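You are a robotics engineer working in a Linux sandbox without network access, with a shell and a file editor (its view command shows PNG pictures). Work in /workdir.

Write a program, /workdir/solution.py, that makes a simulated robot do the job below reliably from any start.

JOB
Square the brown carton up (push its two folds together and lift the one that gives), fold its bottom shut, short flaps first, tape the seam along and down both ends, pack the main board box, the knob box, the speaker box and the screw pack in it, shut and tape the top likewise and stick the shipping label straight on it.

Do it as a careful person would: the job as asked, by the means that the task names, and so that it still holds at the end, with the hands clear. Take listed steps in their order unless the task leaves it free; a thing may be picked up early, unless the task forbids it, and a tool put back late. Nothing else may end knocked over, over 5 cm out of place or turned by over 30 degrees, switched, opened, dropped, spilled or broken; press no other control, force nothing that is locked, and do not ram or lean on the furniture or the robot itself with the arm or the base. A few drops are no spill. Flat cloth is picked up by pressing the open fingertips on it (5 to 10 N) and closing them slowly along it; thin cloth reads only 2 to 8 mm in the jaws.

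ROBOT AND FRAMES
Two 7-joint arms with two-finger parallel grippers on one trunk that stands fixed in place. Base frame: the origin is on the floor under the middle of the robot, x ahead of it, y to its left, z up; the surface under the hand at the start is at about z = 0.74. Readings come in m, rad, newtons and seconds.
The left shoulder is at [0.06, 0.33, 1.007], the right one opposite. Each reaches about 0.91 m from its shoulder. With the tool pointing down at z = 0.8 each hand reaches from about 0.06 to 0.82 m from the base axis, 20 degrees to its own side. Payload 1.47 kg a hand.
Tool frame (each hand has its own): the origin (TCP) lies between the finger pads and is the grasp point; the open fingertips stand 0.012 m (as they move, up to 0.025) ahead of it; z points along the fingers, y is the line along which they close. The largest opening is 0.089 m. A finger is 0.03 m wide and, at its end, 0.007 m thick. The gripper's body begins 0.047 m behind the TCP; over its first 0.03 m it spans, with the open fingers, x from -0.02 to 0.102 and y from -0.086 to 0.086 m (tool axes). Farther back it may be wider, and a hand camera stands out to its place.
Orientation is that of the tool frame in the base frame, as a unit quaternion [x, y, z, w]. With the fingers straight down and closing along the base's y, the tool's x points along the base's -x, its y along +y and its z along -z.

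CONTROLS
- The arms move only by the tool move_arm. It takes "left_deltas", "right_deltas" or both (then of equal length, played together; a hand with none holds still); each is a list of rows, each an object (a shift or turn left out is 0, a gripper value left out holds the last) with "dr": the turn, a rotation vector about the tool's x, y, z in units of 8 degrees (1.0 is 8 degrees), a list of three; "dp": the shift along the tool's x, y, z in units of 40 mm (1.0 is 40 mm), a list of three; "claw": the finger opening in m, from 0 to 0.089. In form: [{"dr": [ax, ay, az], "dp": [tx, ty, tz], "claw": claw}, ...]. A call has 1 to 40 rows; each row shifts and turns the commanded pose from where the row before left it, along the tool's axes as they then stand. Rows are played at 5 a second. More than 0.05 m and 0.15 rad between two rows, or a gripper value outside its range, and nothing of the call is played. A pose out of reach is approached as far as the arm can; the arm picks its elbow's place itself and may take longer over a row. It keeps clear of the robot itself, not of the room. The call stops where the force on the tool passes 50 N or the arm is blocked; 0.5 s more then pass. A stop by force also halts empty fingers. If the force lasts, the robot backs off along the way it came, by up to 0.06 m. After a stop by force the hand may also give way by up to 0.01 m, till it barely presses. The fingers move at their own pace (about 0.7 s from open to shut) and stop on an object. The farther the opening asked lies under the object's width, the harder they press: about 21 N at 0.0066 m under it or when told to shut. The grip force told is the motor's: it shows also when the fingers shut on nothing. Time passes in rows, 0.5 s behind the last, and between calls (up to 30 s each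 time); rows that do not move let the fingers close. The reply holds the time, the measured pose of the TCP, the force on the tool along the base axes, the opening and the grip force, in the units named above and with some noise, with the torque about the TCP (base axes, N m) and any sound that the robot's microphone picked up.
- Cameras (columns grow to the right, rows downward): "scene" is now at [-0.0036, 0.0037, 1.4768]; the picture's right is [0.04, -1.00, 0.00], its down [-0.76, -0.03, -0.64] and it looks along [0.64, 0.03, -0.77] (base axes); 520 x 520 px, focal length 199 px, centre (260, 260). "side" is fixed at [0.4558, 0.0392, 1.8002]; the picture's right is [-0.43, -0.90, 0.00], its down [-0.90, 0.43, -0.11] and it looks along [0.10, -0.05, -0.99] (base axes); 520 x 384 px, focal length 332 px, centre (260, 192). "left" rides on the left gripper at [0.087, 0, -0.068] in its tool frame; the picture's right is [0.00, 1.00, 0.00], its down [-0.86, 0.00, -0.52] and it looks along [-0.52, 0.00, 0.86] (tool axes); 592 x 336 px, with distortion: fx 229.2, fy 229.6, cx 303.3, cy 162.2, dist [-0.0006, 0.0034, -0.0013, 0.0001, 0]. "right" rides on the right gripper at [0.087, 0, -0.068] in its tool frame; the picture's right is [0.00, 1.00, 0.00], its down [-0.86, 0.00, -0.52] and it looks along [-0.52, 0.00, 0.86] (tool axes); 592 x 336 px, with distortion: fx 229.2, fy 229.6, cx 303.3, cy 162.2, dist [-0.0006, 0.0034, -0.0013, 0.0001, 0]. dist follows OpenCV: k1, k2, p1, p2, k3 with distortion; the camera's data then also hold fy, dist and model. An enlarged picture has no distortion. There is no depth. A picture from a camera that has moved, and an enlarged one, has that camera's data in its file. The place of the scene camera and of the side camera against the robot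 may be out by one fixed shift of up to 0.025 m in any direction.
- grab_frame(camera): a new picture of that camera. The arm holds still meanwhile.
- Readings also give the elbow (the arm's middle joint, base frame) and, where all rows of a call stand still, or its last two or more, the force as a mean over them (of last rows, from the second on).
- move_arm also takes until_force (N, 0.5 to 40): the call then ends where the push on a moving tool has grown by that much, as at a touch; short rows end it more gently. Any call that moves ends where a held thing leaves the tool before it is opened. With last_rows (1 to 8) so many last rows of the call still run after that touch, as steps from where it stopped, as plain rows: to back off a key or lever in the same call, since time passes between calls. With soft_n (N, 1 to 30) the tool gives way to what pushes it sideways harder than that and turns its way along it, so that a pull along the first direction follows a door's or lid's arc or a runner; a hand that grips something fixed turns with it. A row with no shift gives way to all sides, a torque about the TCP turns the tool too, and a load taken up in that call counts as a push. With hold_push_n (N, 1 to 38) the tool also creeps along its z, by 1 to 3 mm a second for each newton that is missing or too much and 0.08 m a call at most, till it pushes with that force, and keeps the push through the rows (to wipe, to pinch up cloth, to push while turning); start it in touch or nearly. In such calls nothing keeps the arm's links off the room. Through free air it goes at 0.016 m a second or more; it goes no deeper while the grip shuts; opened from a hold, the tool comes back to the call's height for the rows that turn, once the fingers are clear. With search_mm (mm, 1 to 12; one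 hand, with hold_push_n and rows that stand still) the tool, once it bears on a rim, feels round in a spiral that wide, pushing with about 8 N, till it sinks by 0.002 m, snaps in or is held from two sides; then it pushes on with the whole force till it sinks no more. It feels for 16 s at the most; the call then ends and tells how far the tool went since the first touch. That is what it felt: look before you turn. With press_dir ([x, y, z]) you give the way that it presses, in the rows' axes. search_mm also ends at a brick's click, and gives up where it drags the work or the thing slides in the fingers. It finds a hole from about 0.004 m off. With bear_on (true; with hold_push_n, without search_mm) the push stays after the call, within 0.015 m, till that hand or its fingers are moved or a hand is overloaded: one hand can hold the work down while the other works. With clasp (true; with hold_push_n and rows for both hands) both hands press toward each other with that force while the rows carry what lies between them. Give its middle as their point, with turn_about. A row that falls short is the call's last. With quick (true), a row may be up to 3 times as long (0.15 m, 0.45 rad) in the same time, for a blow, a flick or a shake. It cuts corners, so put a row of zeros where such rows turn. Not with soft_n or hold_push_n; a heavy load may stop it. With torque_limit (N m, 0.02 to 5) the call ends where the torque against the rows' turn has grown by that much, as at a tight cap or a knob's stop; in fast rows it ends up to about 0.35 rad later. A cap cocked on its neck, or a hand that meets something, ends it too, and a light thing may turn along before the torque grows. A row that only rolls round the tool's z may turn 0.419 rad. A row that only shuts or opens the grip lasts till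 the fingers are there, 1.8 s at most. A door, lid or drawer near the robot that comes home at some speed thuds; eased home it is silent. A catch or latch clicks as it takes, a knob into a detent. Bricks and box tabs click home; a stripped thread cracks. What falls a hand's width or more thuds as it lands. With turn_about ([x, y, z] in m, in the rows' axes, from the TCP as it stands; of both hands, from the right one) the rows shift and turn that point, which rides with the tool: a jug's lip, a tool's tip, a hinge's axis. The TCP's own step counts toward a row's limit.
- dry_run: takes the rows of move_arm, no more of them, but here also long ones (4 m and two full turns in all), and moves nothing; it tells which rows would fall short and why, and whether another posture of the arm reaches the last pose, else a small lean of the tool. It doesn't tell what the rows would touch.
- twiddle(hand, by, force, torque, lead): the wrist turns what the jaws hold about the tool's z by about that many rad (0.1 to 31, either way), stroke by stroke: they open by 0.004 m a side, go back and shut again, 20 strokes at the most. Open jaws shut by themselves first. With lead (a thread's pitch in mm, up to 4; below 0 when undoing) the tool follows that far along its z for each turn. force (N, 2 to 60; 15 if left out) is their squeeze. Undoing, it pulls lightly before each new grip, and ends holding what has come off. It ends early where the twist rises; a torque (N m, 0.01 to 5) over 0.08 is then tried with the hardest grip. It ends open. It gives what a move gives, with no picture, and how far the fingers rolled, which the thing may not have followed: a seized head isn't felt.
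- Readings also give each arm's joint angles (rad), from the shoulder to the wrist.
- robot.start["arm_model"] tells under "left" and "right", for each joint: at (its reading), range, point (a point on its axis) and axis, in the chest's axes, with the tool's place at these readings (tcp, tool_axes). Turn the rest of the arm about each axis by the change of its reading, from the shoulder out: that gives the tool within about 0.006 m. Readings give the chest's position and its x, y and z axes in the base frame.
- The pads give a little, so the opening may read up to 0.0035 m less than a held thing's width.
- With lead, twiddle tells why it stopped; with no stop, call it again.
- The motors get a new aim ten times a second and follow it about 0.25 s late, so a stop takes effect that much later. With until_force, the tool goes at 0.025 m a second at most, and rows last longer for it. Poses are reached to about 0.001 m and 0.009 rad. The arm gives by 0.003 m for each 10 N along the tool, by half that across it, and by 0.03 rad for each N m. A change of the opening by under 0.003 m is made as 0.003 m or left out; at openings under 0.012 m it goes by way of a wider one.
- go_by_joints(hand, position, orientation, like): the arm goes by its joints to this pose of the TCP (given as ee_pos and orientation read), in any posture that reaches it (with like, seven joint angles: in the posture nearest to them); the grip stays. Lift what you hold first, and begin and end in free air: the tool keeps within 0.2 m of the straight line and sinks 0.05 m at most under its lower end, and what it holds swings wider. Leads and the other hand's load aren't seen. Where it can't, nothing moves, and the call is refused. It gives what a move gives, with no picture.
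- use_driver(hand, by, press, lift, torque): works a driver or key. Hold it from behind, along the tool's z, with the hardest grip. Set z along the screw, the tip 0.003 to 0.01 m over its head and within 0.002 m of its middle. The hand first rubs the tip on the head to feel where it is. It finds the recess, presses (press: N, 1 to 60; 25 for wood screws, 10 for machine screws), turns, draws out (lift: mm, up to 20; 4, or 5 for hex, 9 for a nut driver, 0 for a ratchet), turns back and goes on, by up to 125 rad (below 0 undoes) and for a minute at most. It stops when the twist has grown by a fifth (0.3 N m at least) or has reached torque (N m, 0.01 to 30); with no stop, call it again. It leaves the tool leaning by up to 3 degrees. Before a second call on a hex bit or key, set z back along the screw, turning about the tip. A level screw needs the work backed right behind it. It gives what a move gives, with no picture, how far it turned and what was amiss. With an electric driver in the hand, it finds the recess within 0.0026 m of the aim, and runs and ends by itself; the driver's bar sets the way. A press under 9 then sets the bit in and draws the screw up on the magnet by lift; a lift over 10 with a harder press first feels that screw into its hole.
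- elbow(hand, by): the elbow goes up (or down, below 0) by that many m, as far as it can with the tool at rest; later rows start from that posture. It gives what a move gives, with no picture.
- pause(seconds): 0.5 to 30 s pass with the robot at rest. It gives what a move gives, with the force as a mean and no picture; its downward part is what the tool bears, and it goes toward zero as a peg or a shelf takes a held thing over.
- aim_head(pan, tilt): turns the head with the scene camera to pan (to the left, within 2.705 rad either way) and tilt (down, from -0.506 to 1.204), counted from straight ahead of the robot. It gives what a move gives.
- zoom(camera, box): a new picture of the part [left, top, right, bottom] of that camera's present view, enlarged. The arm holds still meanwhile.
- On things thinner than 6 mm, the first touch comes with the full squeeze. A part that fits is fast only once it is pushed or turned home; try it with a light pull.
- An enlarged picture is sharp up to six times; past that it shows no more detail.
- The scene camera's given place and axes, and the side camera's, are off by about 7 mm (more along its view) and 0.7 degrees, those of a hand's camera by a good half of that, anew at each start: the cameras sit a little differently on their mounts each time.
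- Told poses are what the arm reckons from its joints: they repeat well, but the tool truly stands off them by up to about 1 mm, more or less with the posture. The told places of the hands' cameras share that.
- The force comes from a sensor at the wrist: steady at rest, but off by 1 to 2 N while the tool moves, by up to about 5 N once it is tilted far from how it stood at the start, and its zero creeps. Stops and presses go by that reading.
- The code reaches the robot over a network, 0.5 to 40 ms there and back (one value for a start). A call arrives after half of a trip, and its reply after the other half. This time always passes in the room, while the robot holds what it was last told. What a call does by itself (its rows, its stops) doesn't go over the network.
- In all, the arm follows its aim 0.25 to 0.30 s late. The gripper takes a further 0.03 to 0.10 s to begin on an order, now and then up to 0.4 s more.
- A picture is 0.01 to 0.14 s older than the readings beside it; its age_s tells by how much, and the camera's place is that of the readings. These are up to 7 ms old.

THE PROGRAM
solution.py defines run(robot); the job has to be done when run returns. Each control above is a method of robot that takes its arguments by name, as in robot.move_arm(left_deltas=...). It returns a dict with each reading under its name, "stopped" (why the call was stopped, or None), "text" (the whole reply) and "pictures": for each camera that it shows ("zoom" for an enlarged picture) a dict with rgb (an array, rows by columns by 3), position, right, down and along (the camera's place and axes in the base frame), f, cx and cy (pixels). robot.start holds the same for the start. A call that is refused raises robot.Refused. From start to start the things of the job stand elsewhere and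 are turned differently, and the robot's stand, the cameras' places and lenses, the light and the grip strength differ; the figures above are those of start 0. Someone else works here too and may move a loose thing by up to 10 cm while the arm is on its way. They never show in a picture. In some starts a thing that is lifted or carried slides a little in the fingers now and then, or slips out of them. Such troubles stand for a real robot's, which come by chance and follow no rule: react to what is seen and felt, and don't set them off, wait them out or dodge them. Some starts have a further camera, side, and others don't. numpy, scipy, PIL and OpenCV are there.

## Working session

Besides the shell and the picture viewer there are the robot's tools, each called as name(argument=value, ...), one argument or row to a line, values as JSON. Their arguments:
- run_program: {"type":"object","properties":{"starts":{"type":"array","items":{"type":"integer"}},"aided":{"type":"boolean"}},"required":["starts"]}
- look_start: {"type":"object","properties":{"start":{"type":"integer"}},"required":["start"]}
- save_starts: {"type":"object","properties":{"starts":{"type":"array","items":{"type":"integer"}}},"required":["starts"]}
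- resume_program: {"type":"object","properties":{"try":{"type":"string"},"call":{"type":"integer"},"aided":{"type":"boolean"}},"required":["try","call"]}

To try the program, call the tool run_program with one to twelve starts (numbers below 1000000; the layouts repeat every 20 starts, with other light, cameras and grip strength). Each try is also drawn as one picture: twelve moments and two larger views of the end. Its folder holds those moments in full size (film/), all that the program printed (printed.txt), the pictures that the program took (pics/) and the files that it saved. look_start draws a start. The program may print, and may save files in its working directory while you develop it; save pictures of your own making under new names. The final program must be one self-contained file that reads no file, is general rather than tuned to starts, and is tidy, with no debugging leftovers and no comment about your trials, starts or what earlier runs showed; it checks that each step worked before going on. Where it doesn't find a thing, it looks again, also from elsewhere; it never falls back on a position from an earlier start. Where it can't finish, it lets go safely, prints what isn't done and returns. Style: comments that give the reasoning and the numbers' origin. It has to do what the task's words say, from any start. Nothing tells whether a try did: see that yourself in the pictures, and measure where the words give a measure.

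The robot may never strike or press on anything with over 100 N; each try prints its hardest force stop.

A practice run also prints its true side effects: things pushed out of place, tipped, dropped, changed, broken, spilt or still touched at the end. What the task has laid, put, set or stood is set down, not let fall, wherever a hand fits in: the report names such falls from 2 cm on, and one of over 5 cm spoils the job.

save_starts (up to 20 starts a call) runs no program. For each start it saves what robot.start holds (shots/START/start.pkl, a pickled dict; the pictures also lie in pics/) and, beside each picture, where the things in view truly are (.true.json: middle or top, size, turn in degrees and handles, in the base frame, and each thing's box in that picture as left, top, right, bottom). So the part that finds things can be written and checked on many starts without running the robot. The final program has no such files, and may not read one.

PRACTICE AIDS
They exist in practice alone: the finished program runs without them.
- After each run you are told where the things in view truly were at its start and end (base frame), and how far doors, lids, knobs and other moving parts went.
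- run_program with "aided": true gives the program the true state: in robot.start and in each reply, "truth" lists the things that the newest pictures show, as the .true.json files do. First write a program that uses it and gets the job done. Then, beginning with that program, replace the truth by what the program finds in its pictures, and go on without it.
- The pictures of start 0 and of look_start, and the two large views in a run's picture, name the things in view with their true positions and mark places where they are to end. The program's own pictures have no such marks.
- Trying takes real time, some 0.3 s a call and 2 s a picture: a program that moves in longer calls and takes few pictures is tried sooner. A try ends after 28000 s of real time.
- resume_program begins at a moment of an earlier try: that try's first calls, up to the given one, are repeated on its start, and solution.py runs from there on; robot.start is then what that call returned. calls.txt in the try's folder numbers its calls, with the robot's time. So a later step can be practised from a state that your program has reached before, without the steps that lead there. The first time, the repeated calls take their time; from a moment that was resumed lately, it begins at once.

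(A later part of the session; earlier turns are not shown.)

```bash
cd /workdir/src; cat p1.py p2.py
```

```text
"""Squares a flat carton up, shuts and tapes its bottom, packs it, shuts and tapes its top and labels it.

Lengths are in m, angles in degrees (joints in rad), forces in N. Places are in the base frame.
"""
import math
import re
from typing import NamedTuple

import cv2
import numpy as np
from scipy.optimize import least_squares
from scipy.spatial.transform import Rotation

X, Y, Z = np.eye(3)
TABLE = 0.74
HANDS = ('left', 'right')
SIDE = {'left': 1, 'right': -1}


class Stuck(Exception):
    """A step did not work."""


def expect(condition, trouble):
    if not condition:
        raise Stuck(trouble)


# ---------------------------------------------------------------- geometry

def vec(*values):
    return np.array(values, float)


def unit(v):
    return v / np.linalg.norm(v)


def cs(angle):
    return math.cos(math.radians(angle)), math.sin(math.radians(angle))


def rot(axis, angle):
    return Rotation.from_rotvec(unit(axis) * math.radians(angle)).as_matrix()


def heading(yaw):
    return vec(*cs(yaw), 0)


def wrapped(angle, period=360):
    return (angle + period / 2) % period - period / 2


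def frame(z, x):
    """Tool axes with the fingers along z and the camera's side as near to x as can be."""
    z = unit(z)
    x = unit(x - z * (z @ x))
    return np.column_stack([x, np.cross(z, x), z])


def leaning(side, angle, x):
    """Tool axes that point down, with the wrist leant over toward side."""
    c, s = cs(angle)
    return frame(-Z * c - side * s, x)


def block(xs, ys, zs):
    return np.array([(x, y, z) for x in xs for y in ys for z in zs], float)


class Pose(NamedTuple):
    p: np.ndarray
    R: np.ndarray

    def shifted(self, by):
        return Pose(self.p + by, self.R)

    def raised(self, dz):
        return self.shifted(Z * dz)

    def carries(self, points):
        return self.p + np.asarray(points) @ self.R.T

    def backed(self, by):
        return self.shifted(-by * self.R[:, 2])

    def then(self, local):
        return Pose(self.carries(local.p), self.R @ local.R)

    def inverse(self):
        return Pose(-self.p @ self.R, self.R.T)


def placing(local, point, R):
    """The pose with axes R that brings the tool's point local to point."""
    return Pose(point - R @ vec(*local), R)


def rows_between(a, b, step, turn):
    angle = np.linalg.norm(Rotation.from_matrix(a.R.T @ b.R).as_rotvec())
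    return max(1, math.ceil(np.linalg.norm(b.p - a.p) / step), math.ceil(angle / turn))


def line(a, b, n):
    turn = Rotation.from_matrix(a.R.T @ b.R).as_rotvec()
    return [Pose(a.p + (b.p - a.p) * t, a.R @ Rotation.from_rotvec(turn * t).as_matrix())
            for t in np.arange(1, n + 1) / n]


def subdivided(poses):
    return poses[:1] + [p for a, b in zip(poses, poses[1:]) for p in line(a, b, rows_between(a, b, 0.04, 0.15))]


class Spot(NamedTuple):
    """Where a thing stands on the table and how it is turned."""
    x: float
    y: float
    yaw: float

    @property
    def pose(self):
        return Pose(vec(self.x, self.y, TABLE), rot(Z, self.yaw))

    def gap(self, other):
        return math.hypot(self.x - other.x, self.y - other.y)

    def matches(self, other, distance, angle, period=360):
        return self.gap(other) < distance and abs(wrapped(self.yaw - other.yaw, period)) < angle


class Solid(NamedTuple):
    """An upright box on the table that the arms keep clear of."""
    spot: Spot
    size: tuple

    def distance(self, points):
        p, R = self.spot.pose
        local = (points - p) @ R
        over = np.stack([abs(local[..., 0]) - self.size[0] / 2, abs(local[..., 1]) - self.size[1] / 2,
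                         local[..., 2] - self.size[2]], -1)
        return np.linalg.norm(np.maximum(over, 0), axis=-1) + np.minimum(over.max(-1), 0)


def clearance(points, solids):
    """How far each point is from the nearest of the solids and the table."""
    return np.min([points[..., 2] - TABLE] + [s.distance(points) for s in solids], 0)


def gap(outline, poses, solids):
    """How near an outline comes to the solids on its way through the poses."""
    points = np.vstack([pose.carries(outline) for pose in subdivided(list(poses))])
    return min([s.distance(points).min() for s in solids], default=1)


# ---------------------------------------------------------------- arms

def fingertip(opening):
    """How far the fingertips stand ahead of the TCP; they swing forward as they close."""
    return float(np.interp(opening, (0, 0.03, 0.06, 0.089), (0.0243, 0.025, 0.021, 0.012)))


TIP = fingertip(0)


def hand_outline(opening):
    """Points on the outside of a hand, in its tool frame: fingers, knuckles, body, plug and camera."""
    tip, finger, knuckle = fingertip(opening), opening / 2 + 0.007, 0.05 + 0.4 * opening
    return np.vstack([block((-0.015, 0, 0.015), (-finger, finger), (tip, tip - 0.015)),
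                      block((-0.015, 0.015), (-finger - 0.006, finger + 0.006), (tip - 0.03,)),
                      block((-0.018, 0.018), (-knuckle, knuckle), (tip - 0.045, tip - 0.07)),
                      block((-0.036, 0, 0.036), (-0.05, 0, 0.05), (-0.045, -0.1, -0.15)),
                      block((-0.058,), (-0.02, 0.02), (-0.075, -0.115)),
                      block((0.07, 0.098), (-0.013, 0.013), (-0.0615,)),
                      block((0.111,), (-0.013, 0.013), (-0.083,))])


# The room that the points along an arm should have, from the upper arm to the wrist.
BERTH = vec(*[0.1] * 8, 0.085, 0.05)


class Arm:
    """The kinematics of one arm. Every method works on a batch of postures."""

    def __init__(self, model, chest):
        self.at = np.array(model['at'])
        self.low, self.high = np.array(model['range']).T
        self.points = chest.carries(model['point'])
        self.axes = np.array([chest.R @ unit(vec(*a)) for a in model['axis']])
        self.tcp = chest.carries(model['tcp'])
        self.tool = chest.R @ Rotation.from_matrix(np.array(model['tool_axes']).T).as_matrix()
        self.crossers = [np.cross(np.eye(3), a) for a in self.axes]
        self.side = np.sign(self.points[0, 1])

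    def forward(self, q):
        R, t = np.tile(np.eye(3), (len(q), 1, 1)), np.zeros((len(q), 3))
        points, axes = np.empty((len(q), 7, 3)), np.empty((len(q), 7, 3))
        for i, turn in enumerate((q - self.at).T[..., None, None]):
            points[:, i], axes[:, i] = R @ self.points[i] + t, R @ self.axes[i]
            K = self.crossers[i]
            R = R @ (np.eye(3) + np.sin(turn) * K + (1 - np.cos(turn)) * (K @ K))
            t = points[:, i] - R @ self.points[i]
        return R @ self.tcp + t, R @ self.tool, points, axes

    def step(self, q, pose, damping=1e-5):
        """One least-motion step toward pose; a radian counts as 0.3 m."""
        p, R, points, axes = self.forward(q)
        error = np.hstack([pose.p - p, 0.3 * Rotation.from_matrix(pose.R @ R.transpose(0, 2, 1)).as_rotvec()])
        Jt = np.concatenate([np.cross(axes, p[:, None] - points), 0.3 * axes], 2)
        JJt = Jt.transpose(0, 2, 1) @ Jt
        dq = (Jt @ np.linalg.solve(JJt + damping * np.eye(6), error[..., None]))[..., 0]
        q = q + dq * np.minimum(1, 0.4 / (abs(dq).max(1, keepdims=True) + 1e-9))
        return q, np.linalg.norm(error, axis=1), JJt

    def pull(self, point, radius):
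        """The level shift that brings a point within radius of the shoulder."""
        way = (point - self.points[1]) * (1, 1, 0)
        return -unit(way) * max(np.linalg.norm(way) - radius, 0)

    def postures(self, pose, count=200):
        """Postures with the elbow up that reach pose, from seeds spread over the joints' middle ranges."""
        spread = np.random.default_rng(0).uniform(-1, 1, (count, 7))
        q = vec(0, 0, 0, 1.7, 0, 1.0, 0) + spread * vec(1.3, 1.0, 1.3, 0.7, 1.8, 1.5, 2.8)
        for _ in range(30):
            q, error, _ = self.step(q, pose, 1e-4)
            q = np.clip(q, self.low, self.high)
        return q[error < 0.002]

    def links(self, q):
        """Points along the links' axes, from the upper arm to the gripper's body."""
        p, R, points, _ = self.forward(q)
        knots = np.stack([points[:, i] for i in (0, 2, 3, 4, 6)] + [p - 0.1 * R[:, :, 2]], 1)
        shares = ((0, .35), (0, .7), (1, 0), (2, 0), (2, .2), (2, .4), (2, .6), (2, .8), (3, 0), (3, .5), (4, 0), (4, 1))
        return np.stack([knots[:, i] * (1 - t) + knots[:, i + 1] * t for i, t in shares], 1)

    def strain(self, q, path, solids, other):
        """Tracks path as the controller does and scores the worst moment: under 1 is easy, over 4 will fail."""
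        worst = np.zeros(len(q))
        for pose in path:
            for _ in range(3):
                q, error, JJt = self.step(q, pose)
            links = self.links(q)
            agility = np.sqrt(np.maximum(np.linalg.eigvalsh(JJt)[:, 0], 0))
            shortfalls = (
                (10, 0.35 - np.minimum(q - self.low, self.high - q).min(1)),                  # joint limits
                (40, 0.06 - agility),                                                         # singular postures
                (300, error - 0.002),                                                         # reach
                (30, 0.2 - np.linalg.norm(links[..., :2], axis=2).min(1)),                    # the trunk
                (30, 0.98 - links[:, 2:5, 2].min(1)),                                         # a hanging elbow
                (60, (BERTH - clearance(links[:, :-2], solids)).max(1)),                      # the room
                (30, 0.2 - np.linalg.norm(links[:, :, None] - other, axis=3).min((1, 2))),    # the other arm
                (1.5, 1.3 - links[:, 3, 2]), (2, 0.33 - links[:, 3, 1] * self.side))          # elbow high and outside
            worst = np.maximum(worst, sum(weight * np.maximum(lack, 0) for weight, lack in shortfalls))
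        return worst


# Here the hands hide nothing on the table from the head, and every joint is near its middle.
PARK = {'left': Pose(vec(0.36, 0.48, 1.1), frame(-Z, X)), 'right': Pose(vec(0.36, -0.48, 1.1), frame(-Z, X))}


class Bot:
    """Moves the hands by poses in the base frame."""

    def __init__(self, robot):
        self.robot, self.last = robot, robot.start
        chest = Pose(vec(*self.last['chest position']), np.array(self.last['chest axes'], float).T)
        self.arms = {h: Arm(self.last['arm_model'][h], chest) for h in HANDS}
        self.solids = {}                                     # for each thing, the boxes that it fills
        self.loads = {h: np.zeros((0, 3)) for h in HANDS}    # the outline of what a hand carries
        self.heard = ''
        # Rows are relative to the commanded pose, which a pressing hand is not at, so it is kept here.
        self.aim = {h: self.pose(h) for h in HANDS}

    def pose(self, hand):
        return Pose(vec(*self.last[hand + '_ee_pos']), Rotation.from_quat(self.last[hand + '_orientation']).as_matrix())

    def force(self, hand):
        return vec(*self.last.get(hand + '_mean force', self.last[hand + '_contact_force']))

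    def opening(self, hand):
        return self.last[hand + '_gripper_width']

    def joints(self, hand):
        return np.array([self.last[hand + '_joint angles']], float)

    def sync(self, *hands):
        for hand in hands:
            self.aim[hand] = self.pose(hand)

    def call(self, control, **arguments):
        reply = getattr(self.robot, control)(**arguments)
        self.heard += ' '.join(re.findall(r'heard:.*', reply['text']))
        if 'left_ee_pos' in reply:
            self.last = reply
        return reply

    def play(self, paths, claw=None, **options):
        """Plays up to 40 poses a hand in one call. Returns why it ended early, or None."""
        deltas = {}
        for hand, path in paths.items():
            opening = claw.get(hand) if isinstance(claw, dict) else claw
            deltas[hand + '_deltas'] = [
                {'dp': (a.R.T @ (b.p - a.p) / 0.04).tolist(),
                 'dr': (Rotation.from_matrix(a.R.T @ b.R).as_rotvec() / math.radians(8)).tolist(),
                 **({} if opening is None else {'claw': float(opening)})}
                for a, b in zip([self.aim[hand]] + path, path)]
            self.aim[hand] = path[-1]
        reply = self.call('move_arm', **deltas, **options)
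        why = reply['stopped'] or next((t for t in reply['text'].split('\n') if 'out of reach' in t), None)
        if why or 'hold_push_n' in options:
            self.sync(*paths)
        return why

    def rows(self, goals, step, turn):
        """Fills in the way from the present aims through the goals, in step for both hands."""
        paths = {h: [self.aim[h]] for h in goals}
        for poses in zip(*goals.values()):
            n = max(rows_between(paths[h][-1], pose, step, turn) for h, pose in zip(goals, poses))
            for hand, pose in zip(goals, poses):
                paths[hand] += line(paths[hand][-1], pose, n)
        return {h: path[1:] for h, path in paths.items()}

    def move(self, step=0.045, turn=0.14, rest=0, claw=None, **goals):
        """Moves left, right or both through a pose or a list of poses; rest adds still rows."""
        paths = self.rows({h: [g] if isinstance(g, Pose) else g for h, g in goals.items()}, step, turn)
        paths = {h: path + path[-1:] * rest for h, path in paths.items()}
        stops = 0
        while any(paths.values()):
            why = self.play({h: path[:40] for h, path in paths.items()}, claw)
            if not why:
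                paths = {h: path[40:] for h, path in paths.items()}
                continue
            # Fingers that come off a thing they only pressed on end the call as a lost load does.
            # The move goes on; whoever carries something checks the opening afterwards.
            stops += 1
            if 'left the tool' not in why or stops > 3:
                raise Stuck('a move ended early: ' + why)
            row = re.search(r'row (\d+)', self.last['text'])
            paths = self.rows({h: path[int(row.group(1)) - 1 if row else 0:] for h, path in paths.items()}, 0.045, 0.14)

    def grip(self, hand, opening):
        self.play({hand: [self.aim[hand]] * 3}, opening)
        return self.opening(hand)

    def touch(self, hand, goal, force):
        """Moves slowly toward goal; tells whether something stopped the hand."""
        path = self.rows({hand: [goal]}, 0.004, 0.05)[hand]
        return any(self.play({hand: path[i:i + 40]}, until_force=force) for i in range(0, len(path), 40))

    def press(self, hand, force):
        """Presses straight down and keeps pressing while the other hand works."""
        self.play({hand: [self.aim[hand]] * 8}, hold_push_n=force, bear_on=True,
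                  press_dir=(self.aim[hand].R.T @ -Z).tolist())

    def leave(self, **shifts):
        """Backs off from what the hands touch; once they are free, they are where they are aimed."""
        self.move(**{h: self.aim[h].shifted(by) for h, by in shifts.items()}, step=0.03)
        self.sync(*shifts)

    def obstacles(self, *but):
        return [solid for name, solids in self.solids.items() if name not in but for solid in solids]

    def outline(self, hand):
        return np.vstack([hand_outline(self.opening(hand)), self.loads[hand]])

    def is_clear(self, hand, poses):
        """Whether the hand passes everything by 2 cm, or at least by as much as at the way's ends."""
        other = HANDS[hand == 'left']
        points = np.array([pose.carries(self.outline(hand)) for pose in poses])
        theirs = self.pose(other).carries(self.outline(other))
        links = self.arms[other].links(self.joints(other))[0]
        gaps = np.min([clearance(points, self.obstacles()).min(1),
                       np.linalg.norm(points[:, :, None] - theirs, axis=3).min((1, 2)) - 0.02,
                       np.linalg.norm(points[:, :, None] - links, axis=3).min((1, 2)) - 0.06], 0)
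        return gaps.min() > min(0.02, gaps[0] - 0.003, gaps[-1] - 0.003)

    def plan(self, hand, path):
        """The postures at the start of path, best first, with their strains."""
        arm, other = self.arms[hand], HANDS[hand == 'left']
        starts = arm.postures(path[0])
        if not len(starts):
            return starts, np.array([np.inf])
        strains = arm.strain(starts, subdivided(path), self.obstacles(), self.arms[other].links(self.joints(other))[0])
        order = np.argsort(strains + 0.08 * abs(starts - self.joints(hand)).max(1))
        return starts[order], strains[order]

    def transit(self, hand, path):
        """Goes straight to the start of path if that leaves the arm fit for the rest, else by the joints."""
        arm, now, other = self.arms[hand], self.joints(hand), HANDS[hand == 'left']
        theirs = self.arms[other].links(self.joints(other))[0]
        starts, strains = self.plan(hand, path)
        expect(len(starts), 'the %s hand does not reach that far' % hand)
        straight = subdivided([self.pose(hand), path[0]])
        strain = arm.strain(now, straight[1:] + subdivided(path), self.obstacles(), theirs)[0]
        if strain < np.clip(strains[0] + 0.3, 2.2 if len(self.loads[hand]) else 0, 4) and self.is_clear(hand, straight):
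            self.move(**{hand: path[0]})
            return True
        for q in starts[strains < strains[0] + 0.6][:25]:
            swing = now + (q - now) * np.linspace(0, 1, 25)[:, None]
            links = arm.links(swing)
            if (self.is_clear(hand, list(map(Pose, *arm.forward(swing)[:2])))
                    and (clearance(links[:, :-2], self.obstacles()) > 0.75 * BERTH).all()
                    and np.linalg.norm(links[:, :, None] - theirs, axis=3).min() > 0.14):
                try:
                    reply = self.call('go_by_joints', hand=hand, position=path[0].p.tolist(), like=q.tolist(),
                                      orientation=Rotation.from_matrix(path[0].R).as_quat().tolist())
                except self.robot.Refused:
                    continue
                self.sync(hand)
                if reply['stopped'] and 'left the tool' not in reply['stopped']:
                    raise Stuck('the %s arm was stopped: %s' % (hand, reply['stopped']))
                return True
        return False

    def reach(self, hand, *path):
        """Brings a free hand to the first pose, in a posture from which it can follow the others."""
        self.sync(hand)
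        path = list(path)
        if self.transit(hand, path):
            return
        for via in (self.pose(hand).raised(0.1), PARK[hand]):
            if self.transit(hand, [via]) and self.transit(hand, path):
                return
        if not self.transit(hand, [path[0].raised(0.1)] + path):
            raise Stuck('the %s hand finds no clear way' % hand)
        self.move(**{hand: path[0]})

    def park(self, *hands):
        for hand in hands:
            if rows_between(self.pose(hand), PARK[hand], 0.01, 0.05) > 1:
                self.reach(hand, PARK[hand])
```

```bash
cd /workdir/src; cat p3.py p4.py p6.py
```

```text
# ---------------------------------------------------------------- things

# A colour is log(R/B), 2 log(G/sqrt(RB)) and a little of log brightness, each less the table's.
# Shade, exposure and a camera's colour cast drop out of the first two.
BROWN, ORANGE, BLUE = vec(0.74, 0.06, 0), vec(1.35, 0.26, 0), vec(-0.6, -0.03, 0)
WHITE, PINK, GREEN, YELLOW = vec(0.24, -0.05, 0), vec(0.47, -0.61, 0), vec(-0.08, 0.92, 0), vec(1.7, 1.04, 0)
PAPER, DARK = vec(0.19, -0.02, 0.05), vec(0.1, -0.05, -0.13)

# How far a fit may go from its first guess: shifts along x, y and z, turns about them, and leans of y and z toward x.
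ON_TABLE = vec(0.05, 0.05, 0, 0, 0, 0.5, 0, 0)
FLOATING, SKEWED, LEANING = (ON_TABLE + np.eye(8)[i] * spread for i, spread in ((2, 0.05), (6, 0.03), (7, 0.5)))


def box(x, y, z):
    """The corners of a box; a single number stands for plus and minus that."""
    return block(*[(-v, v) if np.isscalar(v) else v for v in (x, y, z)])


def drum(x, y, radius, z):
    return np.array([vec(x, y, level) + radius * heading(a) for a in range(0, 360, 15) for level in z])


class Shape(NamedTuple):
    """What a thing looks like, in its own frame, whose origin is on the table."""
    colour: np.ndarray
    parts: tuple            # convex parts whose common outline is looked for
    period: float = 180     # it looks the same when turned by this
    vague: tuple = ()       # parts of uncertain place that may hide some of that outline
    bulk: tuple = ()        # parts of other colours, which only count as obstacles
    ground: np.ndarray = vec(0, 0, 0)    # the colour that it is seen against
    give: np.ndarray = ON_TABLE

    @property
    def size(self):
        return np.ptp(np.vstack(self.parts), axis=0)

    def solids(self, spot):
        ends = [(part.min(0), part.max(0)) for part in self.parts + self.vague + self.bulk]
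        return [Solid(Spot(*spot.pose.carries((low + high) / 2)[:2], spot.yaw), (*(high - low)[:2], high[2]))
                for low, high in ends]


# Sizes are measured on the things. An item's long side is its x.
ITEMS = {'main board box': Shape(PINK, (box(0.0525, 0.026, (0, 0.026)),)),
         'knob box': Shape(WHITE, (box(0.039, 0.021, (0, 0.028)),)),
         'speaker box': Shape(GREEN, (box(0.023, 0.023, (0, 0.03)),), 90),
         'screw pack': Shape(YELLOW, (drum(0, 0, 0.023, (0, 0.033)),), 15)}

# The tape gun lies on its side. Its x runs from the handle to the roller, along the handle's middle.
GUN = Shape(BLUE, (box((-0.15, -0.025), 0.0102, (0.0145, 0.0435)), drum(0.037, 0.027, 0.0357, (0.0545,))), 360,
            bulk=(drum(0.037, 0.027, 0.0535, (0, 0.057)), box((0.03, 0.154), (-0.048, 0.005), (0, 0.058))))

# The label lies on the feeder and stands out over its front; x points from its front to its back.
LABEL = Shape(PAPER, (box(0.057, 0.046, (0.075,)),), 360, bulk=(box((-0.033, 0.085), 0.06, (0, 0.075)),), ground=DARK)

# The leaflet leans back from its lower edge. Only its lower part is seen against the table.
LEAFLET = Shape(WHITE, (np.vstack([box((0,), 0.21, (0,)), box((0.06,), 0.21, (0.118,))]),), 360,
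                vague=(np.vstack([box((0.055,), 0.21, (0.108,)), box((0.135,), 0.21, (0.265,))]),
                       box((0.01, 0.193), 0.21, (0, 0.003))))

# The carton's x runs along its long walls. LONG and WIDE are half its outside, WALL is its height.
LONG, WIDE, WALL, FLAP = 0.119, 0.0935, 0.096, 0.092
END = WALL / 2 + FLAP
# The rim's height over the table: standing on the top flaps, and on the shut bottom. FLOOR is the floor's inside.
UPENDED, UPRIGHT, FLOOR = 0.187, 0.098, 0.008

# Flat, its origin is the middle of the long wall that lies on the table, and the fold at -x is a little raised.
FLAT = Shape(BROWN, (box(0.113, END, (0, 0.003)), box((-0.293, -0.067), END, (0.0105, 0.0135)),
                     np.vstack([box((0.113,), END - 0.004, (0.0065,)), box((-0.063,), END - 0.004, (0.0135,))]),
                     np.vstack([box((-0.117,), END - 0.004, (0,)), box((-0.293,), END - 0.004, (0.007,))]),
                     np.vstack([box((0.115,), WALL / 2, (0, 0.0065)), box((-0.295,), WALL / 2, (0.007, 0.0135))])), 360)
TUBE = Shape(BROWN, (box(LONG - 0.004, END, (0, 2 * WIDE)), box(LONG, END - 0.008, (0.004, 2 * WIDE - 0.004))),
             give=LEANING)


def standing(rim, shut=False):
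    """The carton with its rim so high over the table."""
    flaps = () if shut else (box(LONG + 0.004, WIDE + 0.004, (rim + 0.004, rim + FLAP)),)
    walls = (box(LONG - 0.004, WIDE, (0.001, rim + 0.003 * shut)), box(LONG, WIDE - 0.004, (0.008, rim - 0.002)))
    return Shape(BROWN, walls, vague=flaps, give=SKEWED)


# ---------------------------------------------------------------- seeing

def moved(pose, by):
    lean = np.array([[1, by[6], math.sin(by[7])], [0, 1, 0], [0, 0, math.cos(by[7])]]) if len(by) > 6 else np.eye(3)
    return Pose(pose.carries(by[:3]), pose.R @ Rotation.from_rotvec(by[3:6]).as_matrix() @ lean)


def spot_of(pose):
    return Spot(*pose.p[:2], math.degrees(math.atan2(pose.R[1, 0], pose.R[0, 0])))


def sample(image, uv):
    return cv2.remap(image, np.float32(uv - 0.5), None, cv2.INTER_LINEAR, borderMode=cv2.BORDER_REPLICATE)


class Edges(NamedTuple):
    """Points on a thing's outline, and where the picture shows its edge beside each."""
    local: np.ndarray
    normals: np.ndarray
    seen: np.ndarray
    sharp: np.ndarray

    def misfit(self, view, pose):
        return ((view.project(pose.carries(self.local)) - self.seen) * self.normals).sum(1)


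class View:
    """A picture without distortion. The camera's axes are right, down and along."""

    def __init__(self, picture):
        self.told = self.camera = Pose(vec(*picture['position']),
                                       np.column_stack([picture[k] for k in ('right', 'down', 'along')]))
        self.f, self.centre = picture['f'], vec(picture['cx'], picture['cy'])
        self.size = vec(*picture['rgb'].shape[1::-1])
        r, g, b = np.log(cv2.GaussianBlur(np.float32(picture['rgb']), (0, 0), 0.7) + 4).transpose(2, 0, 1)
        self.colours = np.dstack([r - b, 2 * g - r - b, 0.05 * (r + g + b)])

    def project(self, points):
        local = (points - self.camera.p) @ self.camera.R
        return self.centre + self.f * local[..., :2] / np.maximum(local[..., 2:], 0.01)

    def onto(self, uv, z):
        """Where the rays through these pixels meet the level z."""
        rays = np.hstack([(uv - self.centre) / self.f, np.ones((len(uv), 1))]) @ self.camera.R.T
        return self.camera.p + rays * (z - self.camera.p[2]) / rays[:, 2:]

    def shows(self, uv):
        return ((uv > 4) & (uv < self.size - 4)).all(-1)

    def scale(self, point):
        """Pixels to a metre, at this point."""
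        return self.f / np.linalg.norm(point - self.camera.p)

    def likeness(self, colour, ground=vec(0, 0, 0)):
        apart = np.linalg.norm((self.colours - colour)[..., :2], axis=2)
        return np.float32(np.clip(1.15 - apart / np.linalg.norm(colour - ground), 0, 1))

    def depth(self, shape, point):
        """How far each pixel's colour lies along the way from the ground's to the thing's, with print closed over."""
        way, width = shape.colour - shape.ground, 2 * int(0.003 * self.scale(point)) + 1
        depth = np.float32(np.clip((self.colours - shape.ground) @ way / (way @ way), -0.1, 1.15))
        return cv2.morphologyEx(depth, cv2.MORPH_CLOSE, np.ones((width, width)))

    def outline(self, shape, pose):
        """Points every few pixels along the visible outline, in the thing's frame, with their outward normals."""
        hulls = []
        for part in shape.parts + shape.vague:
            uv = self.project(pose.carries(part))
            order = cv2.convexHull(np.float32(uv), returnPoints=False)[:, 0]
            sides = np.roll(uv[order], -1, 0) - uv[order]
            lengths = np.linalg.norm(sides, axis=1)
            hulls.append((part[order], uv[order], sides[:, ::-1] * (1, -1) / lengths[:, None], lengths))
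        local, normals = [], []
        for corners, _, outward, lengths in hulls[:len(shape.parts)]:
            for a, b, normal, count in zip(corners, np.roll(corners, -1, 0), outward, np.minimum(lengths // 5 + 1, 60)):
                local += [a + (b - a) * (k + 0.5) / count for k in range(int(count))]
                normals += [normal] * int(count)
        local, normals = np.array(local), np.array(normals)
        beside = self.project(pose.carries(local)) + 0.5 * normals
        free = self.shows(beside)
        for _, corners, outward, _ in hulls:
            free &= ((beside[:, None] - corners) * outward).sum(2).max(1) > 0
        return local[free], normals[free]

    def edges(self, shape, pose, reach, depth):
        """Looks across the outline, by reach either way, for the step from the thing's colour to the ground's."""
        local, normals = self.outline(shape, pose)
        if len(local) < 10:
            return None
        uv, span = self.project(pose.carries(local)), max(reach * self.scale(pose.p), 3)
        across = np.arange(-span - 3, span + 3, 0.25)
        profiles = sample(depth, uv[:, None] + across[:, None] * normals[:, None])
        slope = np.arange(-12, 13) * np.exp(-(np.arange(-12, 13) / 7) ** 2)
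        steps = cv2.filter2D(profiles, -1, -2 * slope[None] / abs(slope).sum())
        best = (steps * (1 - 0.5 * abs(across) / span) * (abs(across) <= span)).argmax(1)
        return Edges(local, normals, uv + across[best, None] * normals, steps[np.arange(len(best)), best] > 0.2)

    def fit(self, shape, guess):
        """Moves the outline onto the picture's edges. Returns the pose and the share of the outline borne out."""
        depth, give, by = self.depth(shape, guess.p), shape.give, np.zeros(8)
        for reach in np.geomspace(min(shape.size[:2].min() / 3, 0.04), 0.003, 5):
            edges = self.edges(shape, moved(guess, by * give), reach, depth)
            if edges is None:
                return guess, 0
            slack = max(reach * self.scale(guess.p) / 4, 0.7)
            by = least_squares(lambda t: np.append(edges.misfit(self, moved(guess, t * give)) * edges.sharp / slack, t),
                               by, loss='cauchy', max_nfev=12).x
        pose = moved(guess, by * give)
        near = abs(edges.misfit(self, pose)) < max(0.0025 * self.scale(pose.p), 1.5)
        inside = sample(self.likeness(shape.colour, shape.ground), (edges.seen - 2 * edges.normals)[None])[0]
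        return pose, np.mean(near & edges.sharp & (inside > 0.35))

    def search(self, shape, around, radius, yaws, allowed=lambda spot: True):
        """The best fit within radius of around. Fits start where a stencil of the outline best matches the colour."""
        cell, level = shape.size[:2].min() / 12, TABLE + np.vstack(shape.parts)[:, 2].mean()
        rim = int(np.linalg.norm(np.vstack(shape.parts), axis=1).max() / cell) + 4
        steps = np.arange(-int(radius / cell) - rim, int(radius / cell) + rim + 1) * cell
        grid = np.dstack([*np.meshgrid(around[0] + steps, around[1] + steps), np.full((len(steps),) * 2, level)])
        uv = self.project(grid)
        alike = self.likeness(shape.colour, shape.ground) * self.depth(shape, Spot(*around).pose.p).clip(0, 1)
        plan = sample(alike, uv) * self.shows(uv)
        matches = []
        for yaw in yaws:
            stencil = np.zeros((2 * rim + 1,) * 2, np.float32)
            for part in shape.parts + shape.vague:
                shadow = self.onto(self.project(Spot(*around[:2], yaw).pose.carries(part)), level)[:, :2] - vec(*around[:2])
                cv2.fillConvexPoly(stencil, cv2.convexHull(np.int32(np.round(shadow / cell + rim))), 1)
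            border = cv2.dilate(stencil, np.ones((5, 5))) - stencil
            matches.append(cv2.matchTemplate(np.float32(plan), stencil / stencil.sum() - border / border.sum(), cv2.TM_CCORR))
        matches, fits = np.array(matches), [(None, 0)]
        for _ in range(6):
            turn, row, column = np.unravel_index(matches.argmax(), matches.shape)
            if matches[turn, row, column] < 0.1:
                break
            matches[:, max(row - 5, 0):row + 6, max(column - 5, 0):column + 6] = 0
            pose, share = self.fit(shape, Spot(*grid[row + rim, column + rim, :2], yaws[turn]).pose)
            if allowed(spot_of(pose)):
                fits.append((pose, share))
        return max(fits, key=lambda fit: fit[1])

    def table_colour(self):
        """The table fills a good third of the work area, and but for the gun's handle nothing there is bluer."""
        uv = self.project(block(np.arange(0.45, 0.7, 0.01), np.arange(-0.6, 0.35, 0.01), (TABLE,)))
        colours = sample(self.colours, uv[None, self.shows(uv)])[0]
        ranked = colours[colours[:, 0].argsort()]
        return np.median(ranked[len(ranked) // 10:len(ranked) // 3], 0)


def calibrate(views, guess):
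    """Finds how each camera sits on its mount from (camera, view) pairs of the flat carton.

    A hand camera's errors change sides when the hand is turned round, so the views together fix the carton's
    place; the carton in turn fixes the scene camera. The spreads are those stated for the cameras."""
    cameras = ('scene',) + HANDS
    spread = np.concatenate([[0.02] * 3, [0.01] * 3] + [[0.003] * 3, [0.005] * 3] * 2 + [ON_TABLE])

    def place(t):
        mounts = dict(zip(cameras, (t * spread)[:18].reshape(3, 6)))
        for camera, view in views:
            view.camera = moved(view.told, mounts[camera])
        return mounts, moved(guess, (t * spread)[18:])

    # Each view is first fitted alone, so that its edges are the right ones whatever its camera's error.
    sights = []
    for _, view in views:
        pose = view.fit(FLAT._replace(give=vec(0.01, 0.01, 0.02, 0.02, 0.02, 0.02, 0, 0)), view.fit(FLAT, guess)[0])[0]
        sights.append((view, view.edges(FLAT, pose, 0.003, view.depth(FLAT, pose.p))))
    if any(edges is None for _, edges in sights):
        return None, None, 1

    def misfits(t):
        pose = place(t)[1]
        return np.concatenate([edges.misfit(view, pose)[edges.sharp] / view.scale(pose.p) for view, edges in sights])

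    t = np.zeros(len(spread))
    for slack in (0.01, 0.002):
        t = least_squares(lambda t: np.append(misfits(t) / slack, t), t, loss='soft_l1').x
    return (*place(t), np.median(abs(misfits(t))))

class Scene:
    """Takes the pictures, and keeps where the things were last seen."""

    def __init__(self, bot):
        self.bot, self.shapes, self.spots = bot, {}, {}
        self.whole = {hand: View(bot.last['pictures'][hand]) for hand in HANDS}
        self.rides = {hand: bot.pose(hand).inverse().then(self.whole[hand].told) for hand in HANDS}
        self.mounts = {camera: np.zeros(6) for camera in ('scene',) + HANDS}
        self.tints = {}      # the table's colour in each camera
        self.table = None    # the table's outline

    def note(self, name, shape, spot):
        self.shapes[name], self.spots[name], self.bot.solids[name] = shape, spot, shape.solids(spot)
        return spot

    def view(self, camera, points):
        """An enlarged picture of these points."""
        whole = self.whole[camera]
        if camera in HANDS:
            self.bot.call('pause', seconds=0.5)    # a picture is older than the readings, so the hand has to rest
            whole.camera = self.bot.pose(camera).then(self.rides[camera])
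        uv = whole.project(points)
        half = whole.size / 2 * np.clip((np.ptp(uv, axis=0) / whole.size).max(), 1 / 6, 0.98)
        middle = np.clip((uv.min(0) + uv.max(0)) / 2, half, whole.size - half)
        corners = np.append(middle - half, middle + half).clip(0, np.tile(whole.size, 2))
        view = View(self.bot.call('zoom', camera=camera, box=corners.tolist())['pictures']['zoom'])
        view.camera = moved(view.told, self.mounts[camera])
        if camera not in self.tints:
            self.tints[camera] = view.table_colour()
        view.colours -= self.tints[camera]
        return view

    def view_of(self, shape, around, radius, camera='scene'):
        return self.view(camera, np.vstack([Spot(*around).pose.carries(np.vstack(shape.parts)) + corner
                                            for corner in box(radius + 0.015, radius + 0.015, (0,))]))

    def margin(self, point):
        """How far inside the table's edge a point lies."""
        return cv2.pointPolygonTest(self.table, (float(point[0]), float(point[1])), True)

    def look(self, name, shape, around, radius, camera='scene', turn=180):
        """Looks for a thing within radius and turn of around. Returns its pose, or None."""
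        def allowed(spot):
            inside = name not in ('carton', 'leaflet') and clearance(spot.pose.p + Z * 0.02, self.bot.obstacles(name, *ITEMS)) < 0
            return self.margin(spot) > -0.02 and not inside and abs(wrapped(spot.yaw - around.yaw, shape.period)) < turn + 10

        yaws = around.yaw + np.arange(-min(turn, shape.period / 2), min(turn, shape.period / 2) + 1, 10)
        pose, share = self.view_of(shape, around, radius, camera).search(shape, around, radius, yaws, allowed)
        if share < 0.6:
            return None
        if radius > 2 * shape.size.max():    # it was small in that picture
            return self.look(name, shape, spot_of(pose), 0.02, camera, 20)
        spot = spot_of(pose)
        self.note(name, shape, spot._replace(yaw=around.yaw + wrapped(spot.yaw - around.yaw, shape.period)))
        return pose

    def overlook(self, hand, around, height=0.3):
        """Holds a hand's camera straight over a place, or as near to that as the arm reaches."""
        arm, point = self.bot.arms[hand], vec(around[0], around[1], TABLE)
        eye = point + Z * height + arm.pull(point, 0.72)
        camera = Pose(eye, frame(point - eye, np.cross(point - arm.points[1], Z)))
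        self.bot.reach(hand, camera.then(self.rides[hand].inverse()))

    def locate(self, name, shape=None, around=None, radius=0.12, hands=HANDS, turn=180):
        """Finds a thing from the head; failing that with these hands out of the way, and then from above."""
        shape, around = shape or self.shapes[name], around or self.spots[name]
        pose = self.look(name, shape, around, radius, turn=turn)
        if pose is None and hands:
            self.bot.park(*hands)
            pose = self.look(name, shape, around, radius + 0.1, turn=turn)
        places = [(around.x, around.y), *block((0.45, 0.75), (0.25, -0.15, -0.55), (0,))]
        for place in places:
            hand = 'left' if place[1] > -0.1 else 'right'
            if pose is None and hand in hands and math.dist(place[:2], around[:2]) < radius + 0.25:
                self.overlook(hand, place, 0.3 + shape.size[2] * 0.6)
                pose = self.look(name, shape, Spot(*place[:2], around.yaw), 0.25, hand, turn)
                self.bot.park(hand)
        expect(pose is not None, 'the %s is not to be seen' % name)
        return pose

    def stands(self, name):
        """Whether a thing still stands where it was seen, though arms may hide half of it now."""
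        shape, spot = self.shapes[name], self.spots[name]
        pose, share = self.view_of(shape, spot, 0.02).fit(shape, spot.pose)
        return share > 0.3 and spot_of(pose).matches(spot, 0.004, 2, shape.period)

    def survey(self):
        """Finds the table and all things on it, and calibrates the cameras."""
        bot = self.bot
        bot.call('aim_head', pan=0.0, tilt=0.95)
        bot.park(*HANDS)
        self.whole['scene'] = View(bot.call('grab_frame', camera='scene')['pictures']['scene'])
        self.trace_table()
        # The head's height is known only to some 3 cm. How far off the table the carton seems to lie corrects it.
        pose = self.look('carton', FLAT._replace(give=FLOATING), Spot(0.5, -0.12, 90), 0.25, turn=50)
        if pose is not None:
            self.mounts['scene'][:3] -= (pose.p[2] - TABLE) * self.whole['scene'].told.R[2]
        self.locate('leaflet', LEAFLET, Spot(0.8, -0.15, 0), 0.25, (), turn=30)
        self.locate('carton', FLAT, Spot(0.5, -0.12, 90), 0.25, turn=50)
        self.calibrate()
        self.trace_table()
        self.locate('leaflet', hands=(), turn=10)
        self.locate('label', LABEL, Spot(0.68, 0.12, 0), 0.25, turn=50)
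        self.locate('gun', GUN, Spot(0.58, -0.55, 0), 0.22)
        for name, shape in ITEMS.items():
            self.locate(name, shape, Spot(0.56, 0.1, 0), 0.33)

    def trace_table(self):
        """The table's outline is the hull of the large patches of its colour."""
        grid = block(np.arange(0.1, 1.2, 0.005), np.arange(-1, 0.7, 0.005), (TABLE,)).reshape(220, -1, 3)
        view = self.view('scene', box((0.25, 1), (-0.8, 0.5), (TABLE,)))
        uv = view.project(grid)
        alike = np.linalg.norm(cv2.blur(sample(view.colours, uv), (3, 3)) * (1, 1, 1.8), axis=2) < 0.1
        patches = cv2.morphologyEx(np.uint8(alike & view.shows(uv)), cv2.MORPH_OPEN, np.ones((5, 5)))
        _, labels, stats, _ = cv2.connectedComponentsWithStats(patches)
        large = (stats[labels, cv2.CC_STAT_AREA] > 1000) & (labels > 0)
        expect(large.any(), 'the table is not to be seen')
        self.table = cv2.convexHull(np.float32(grid[large, :2]))

    def calibrate(self):
        """Each hand looks at the flat carton from both sides."""
        self.locate('carton', turn=20)
        spot, views = self.spots['carton'], []
        for hand in HANDS:
            for lean, x, back, height in ((31, -1, 0.1, 0.24), (0, 1, 0.08, 0.27)):
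                local = Pose(vec(-0.09 + SIDE[hand] * 0.05, back, height), leaning(Y, lean, x * Y))
                pose = spot.pose.then(local)
                self.bot.reach(hand, pose.shifted(self.bot.arms[hand].pull(pose.p, 0.64)))
                views.append((hand, self.view_of(FLAT, spot, 0.03, hand)))
            self.bot.park(hand)
        expect(self.stands('carton'), 'the carton has been moved')
        views.append(('scene', self.view_of(FLAT, spot, 0.03)))
        mounts, pose, misfit = calibrate(views, spot.pose)
        expect(misfit < 0.0005, 'the cameras do not agree')
        self.mounts = mounts
        self.note('carton', FLAT, spot_of(pose))


def run(robot):
    job = Job(robot)
    steps = job.steps()
    for done, (what, step) in enumerate(steps):
        for _ in range(3):
            try:
                step()
                break
            except (Stuck, robot.Refused) as trouble:
                print('Trouble trying to %s: %s' % (what, trouble))
                job.let_go()
        else:
            print('Not done: ' + '; '.join(what for what, _ in steps[done:]))
            return
    print('The carton is packed, taped and labelled.')
```

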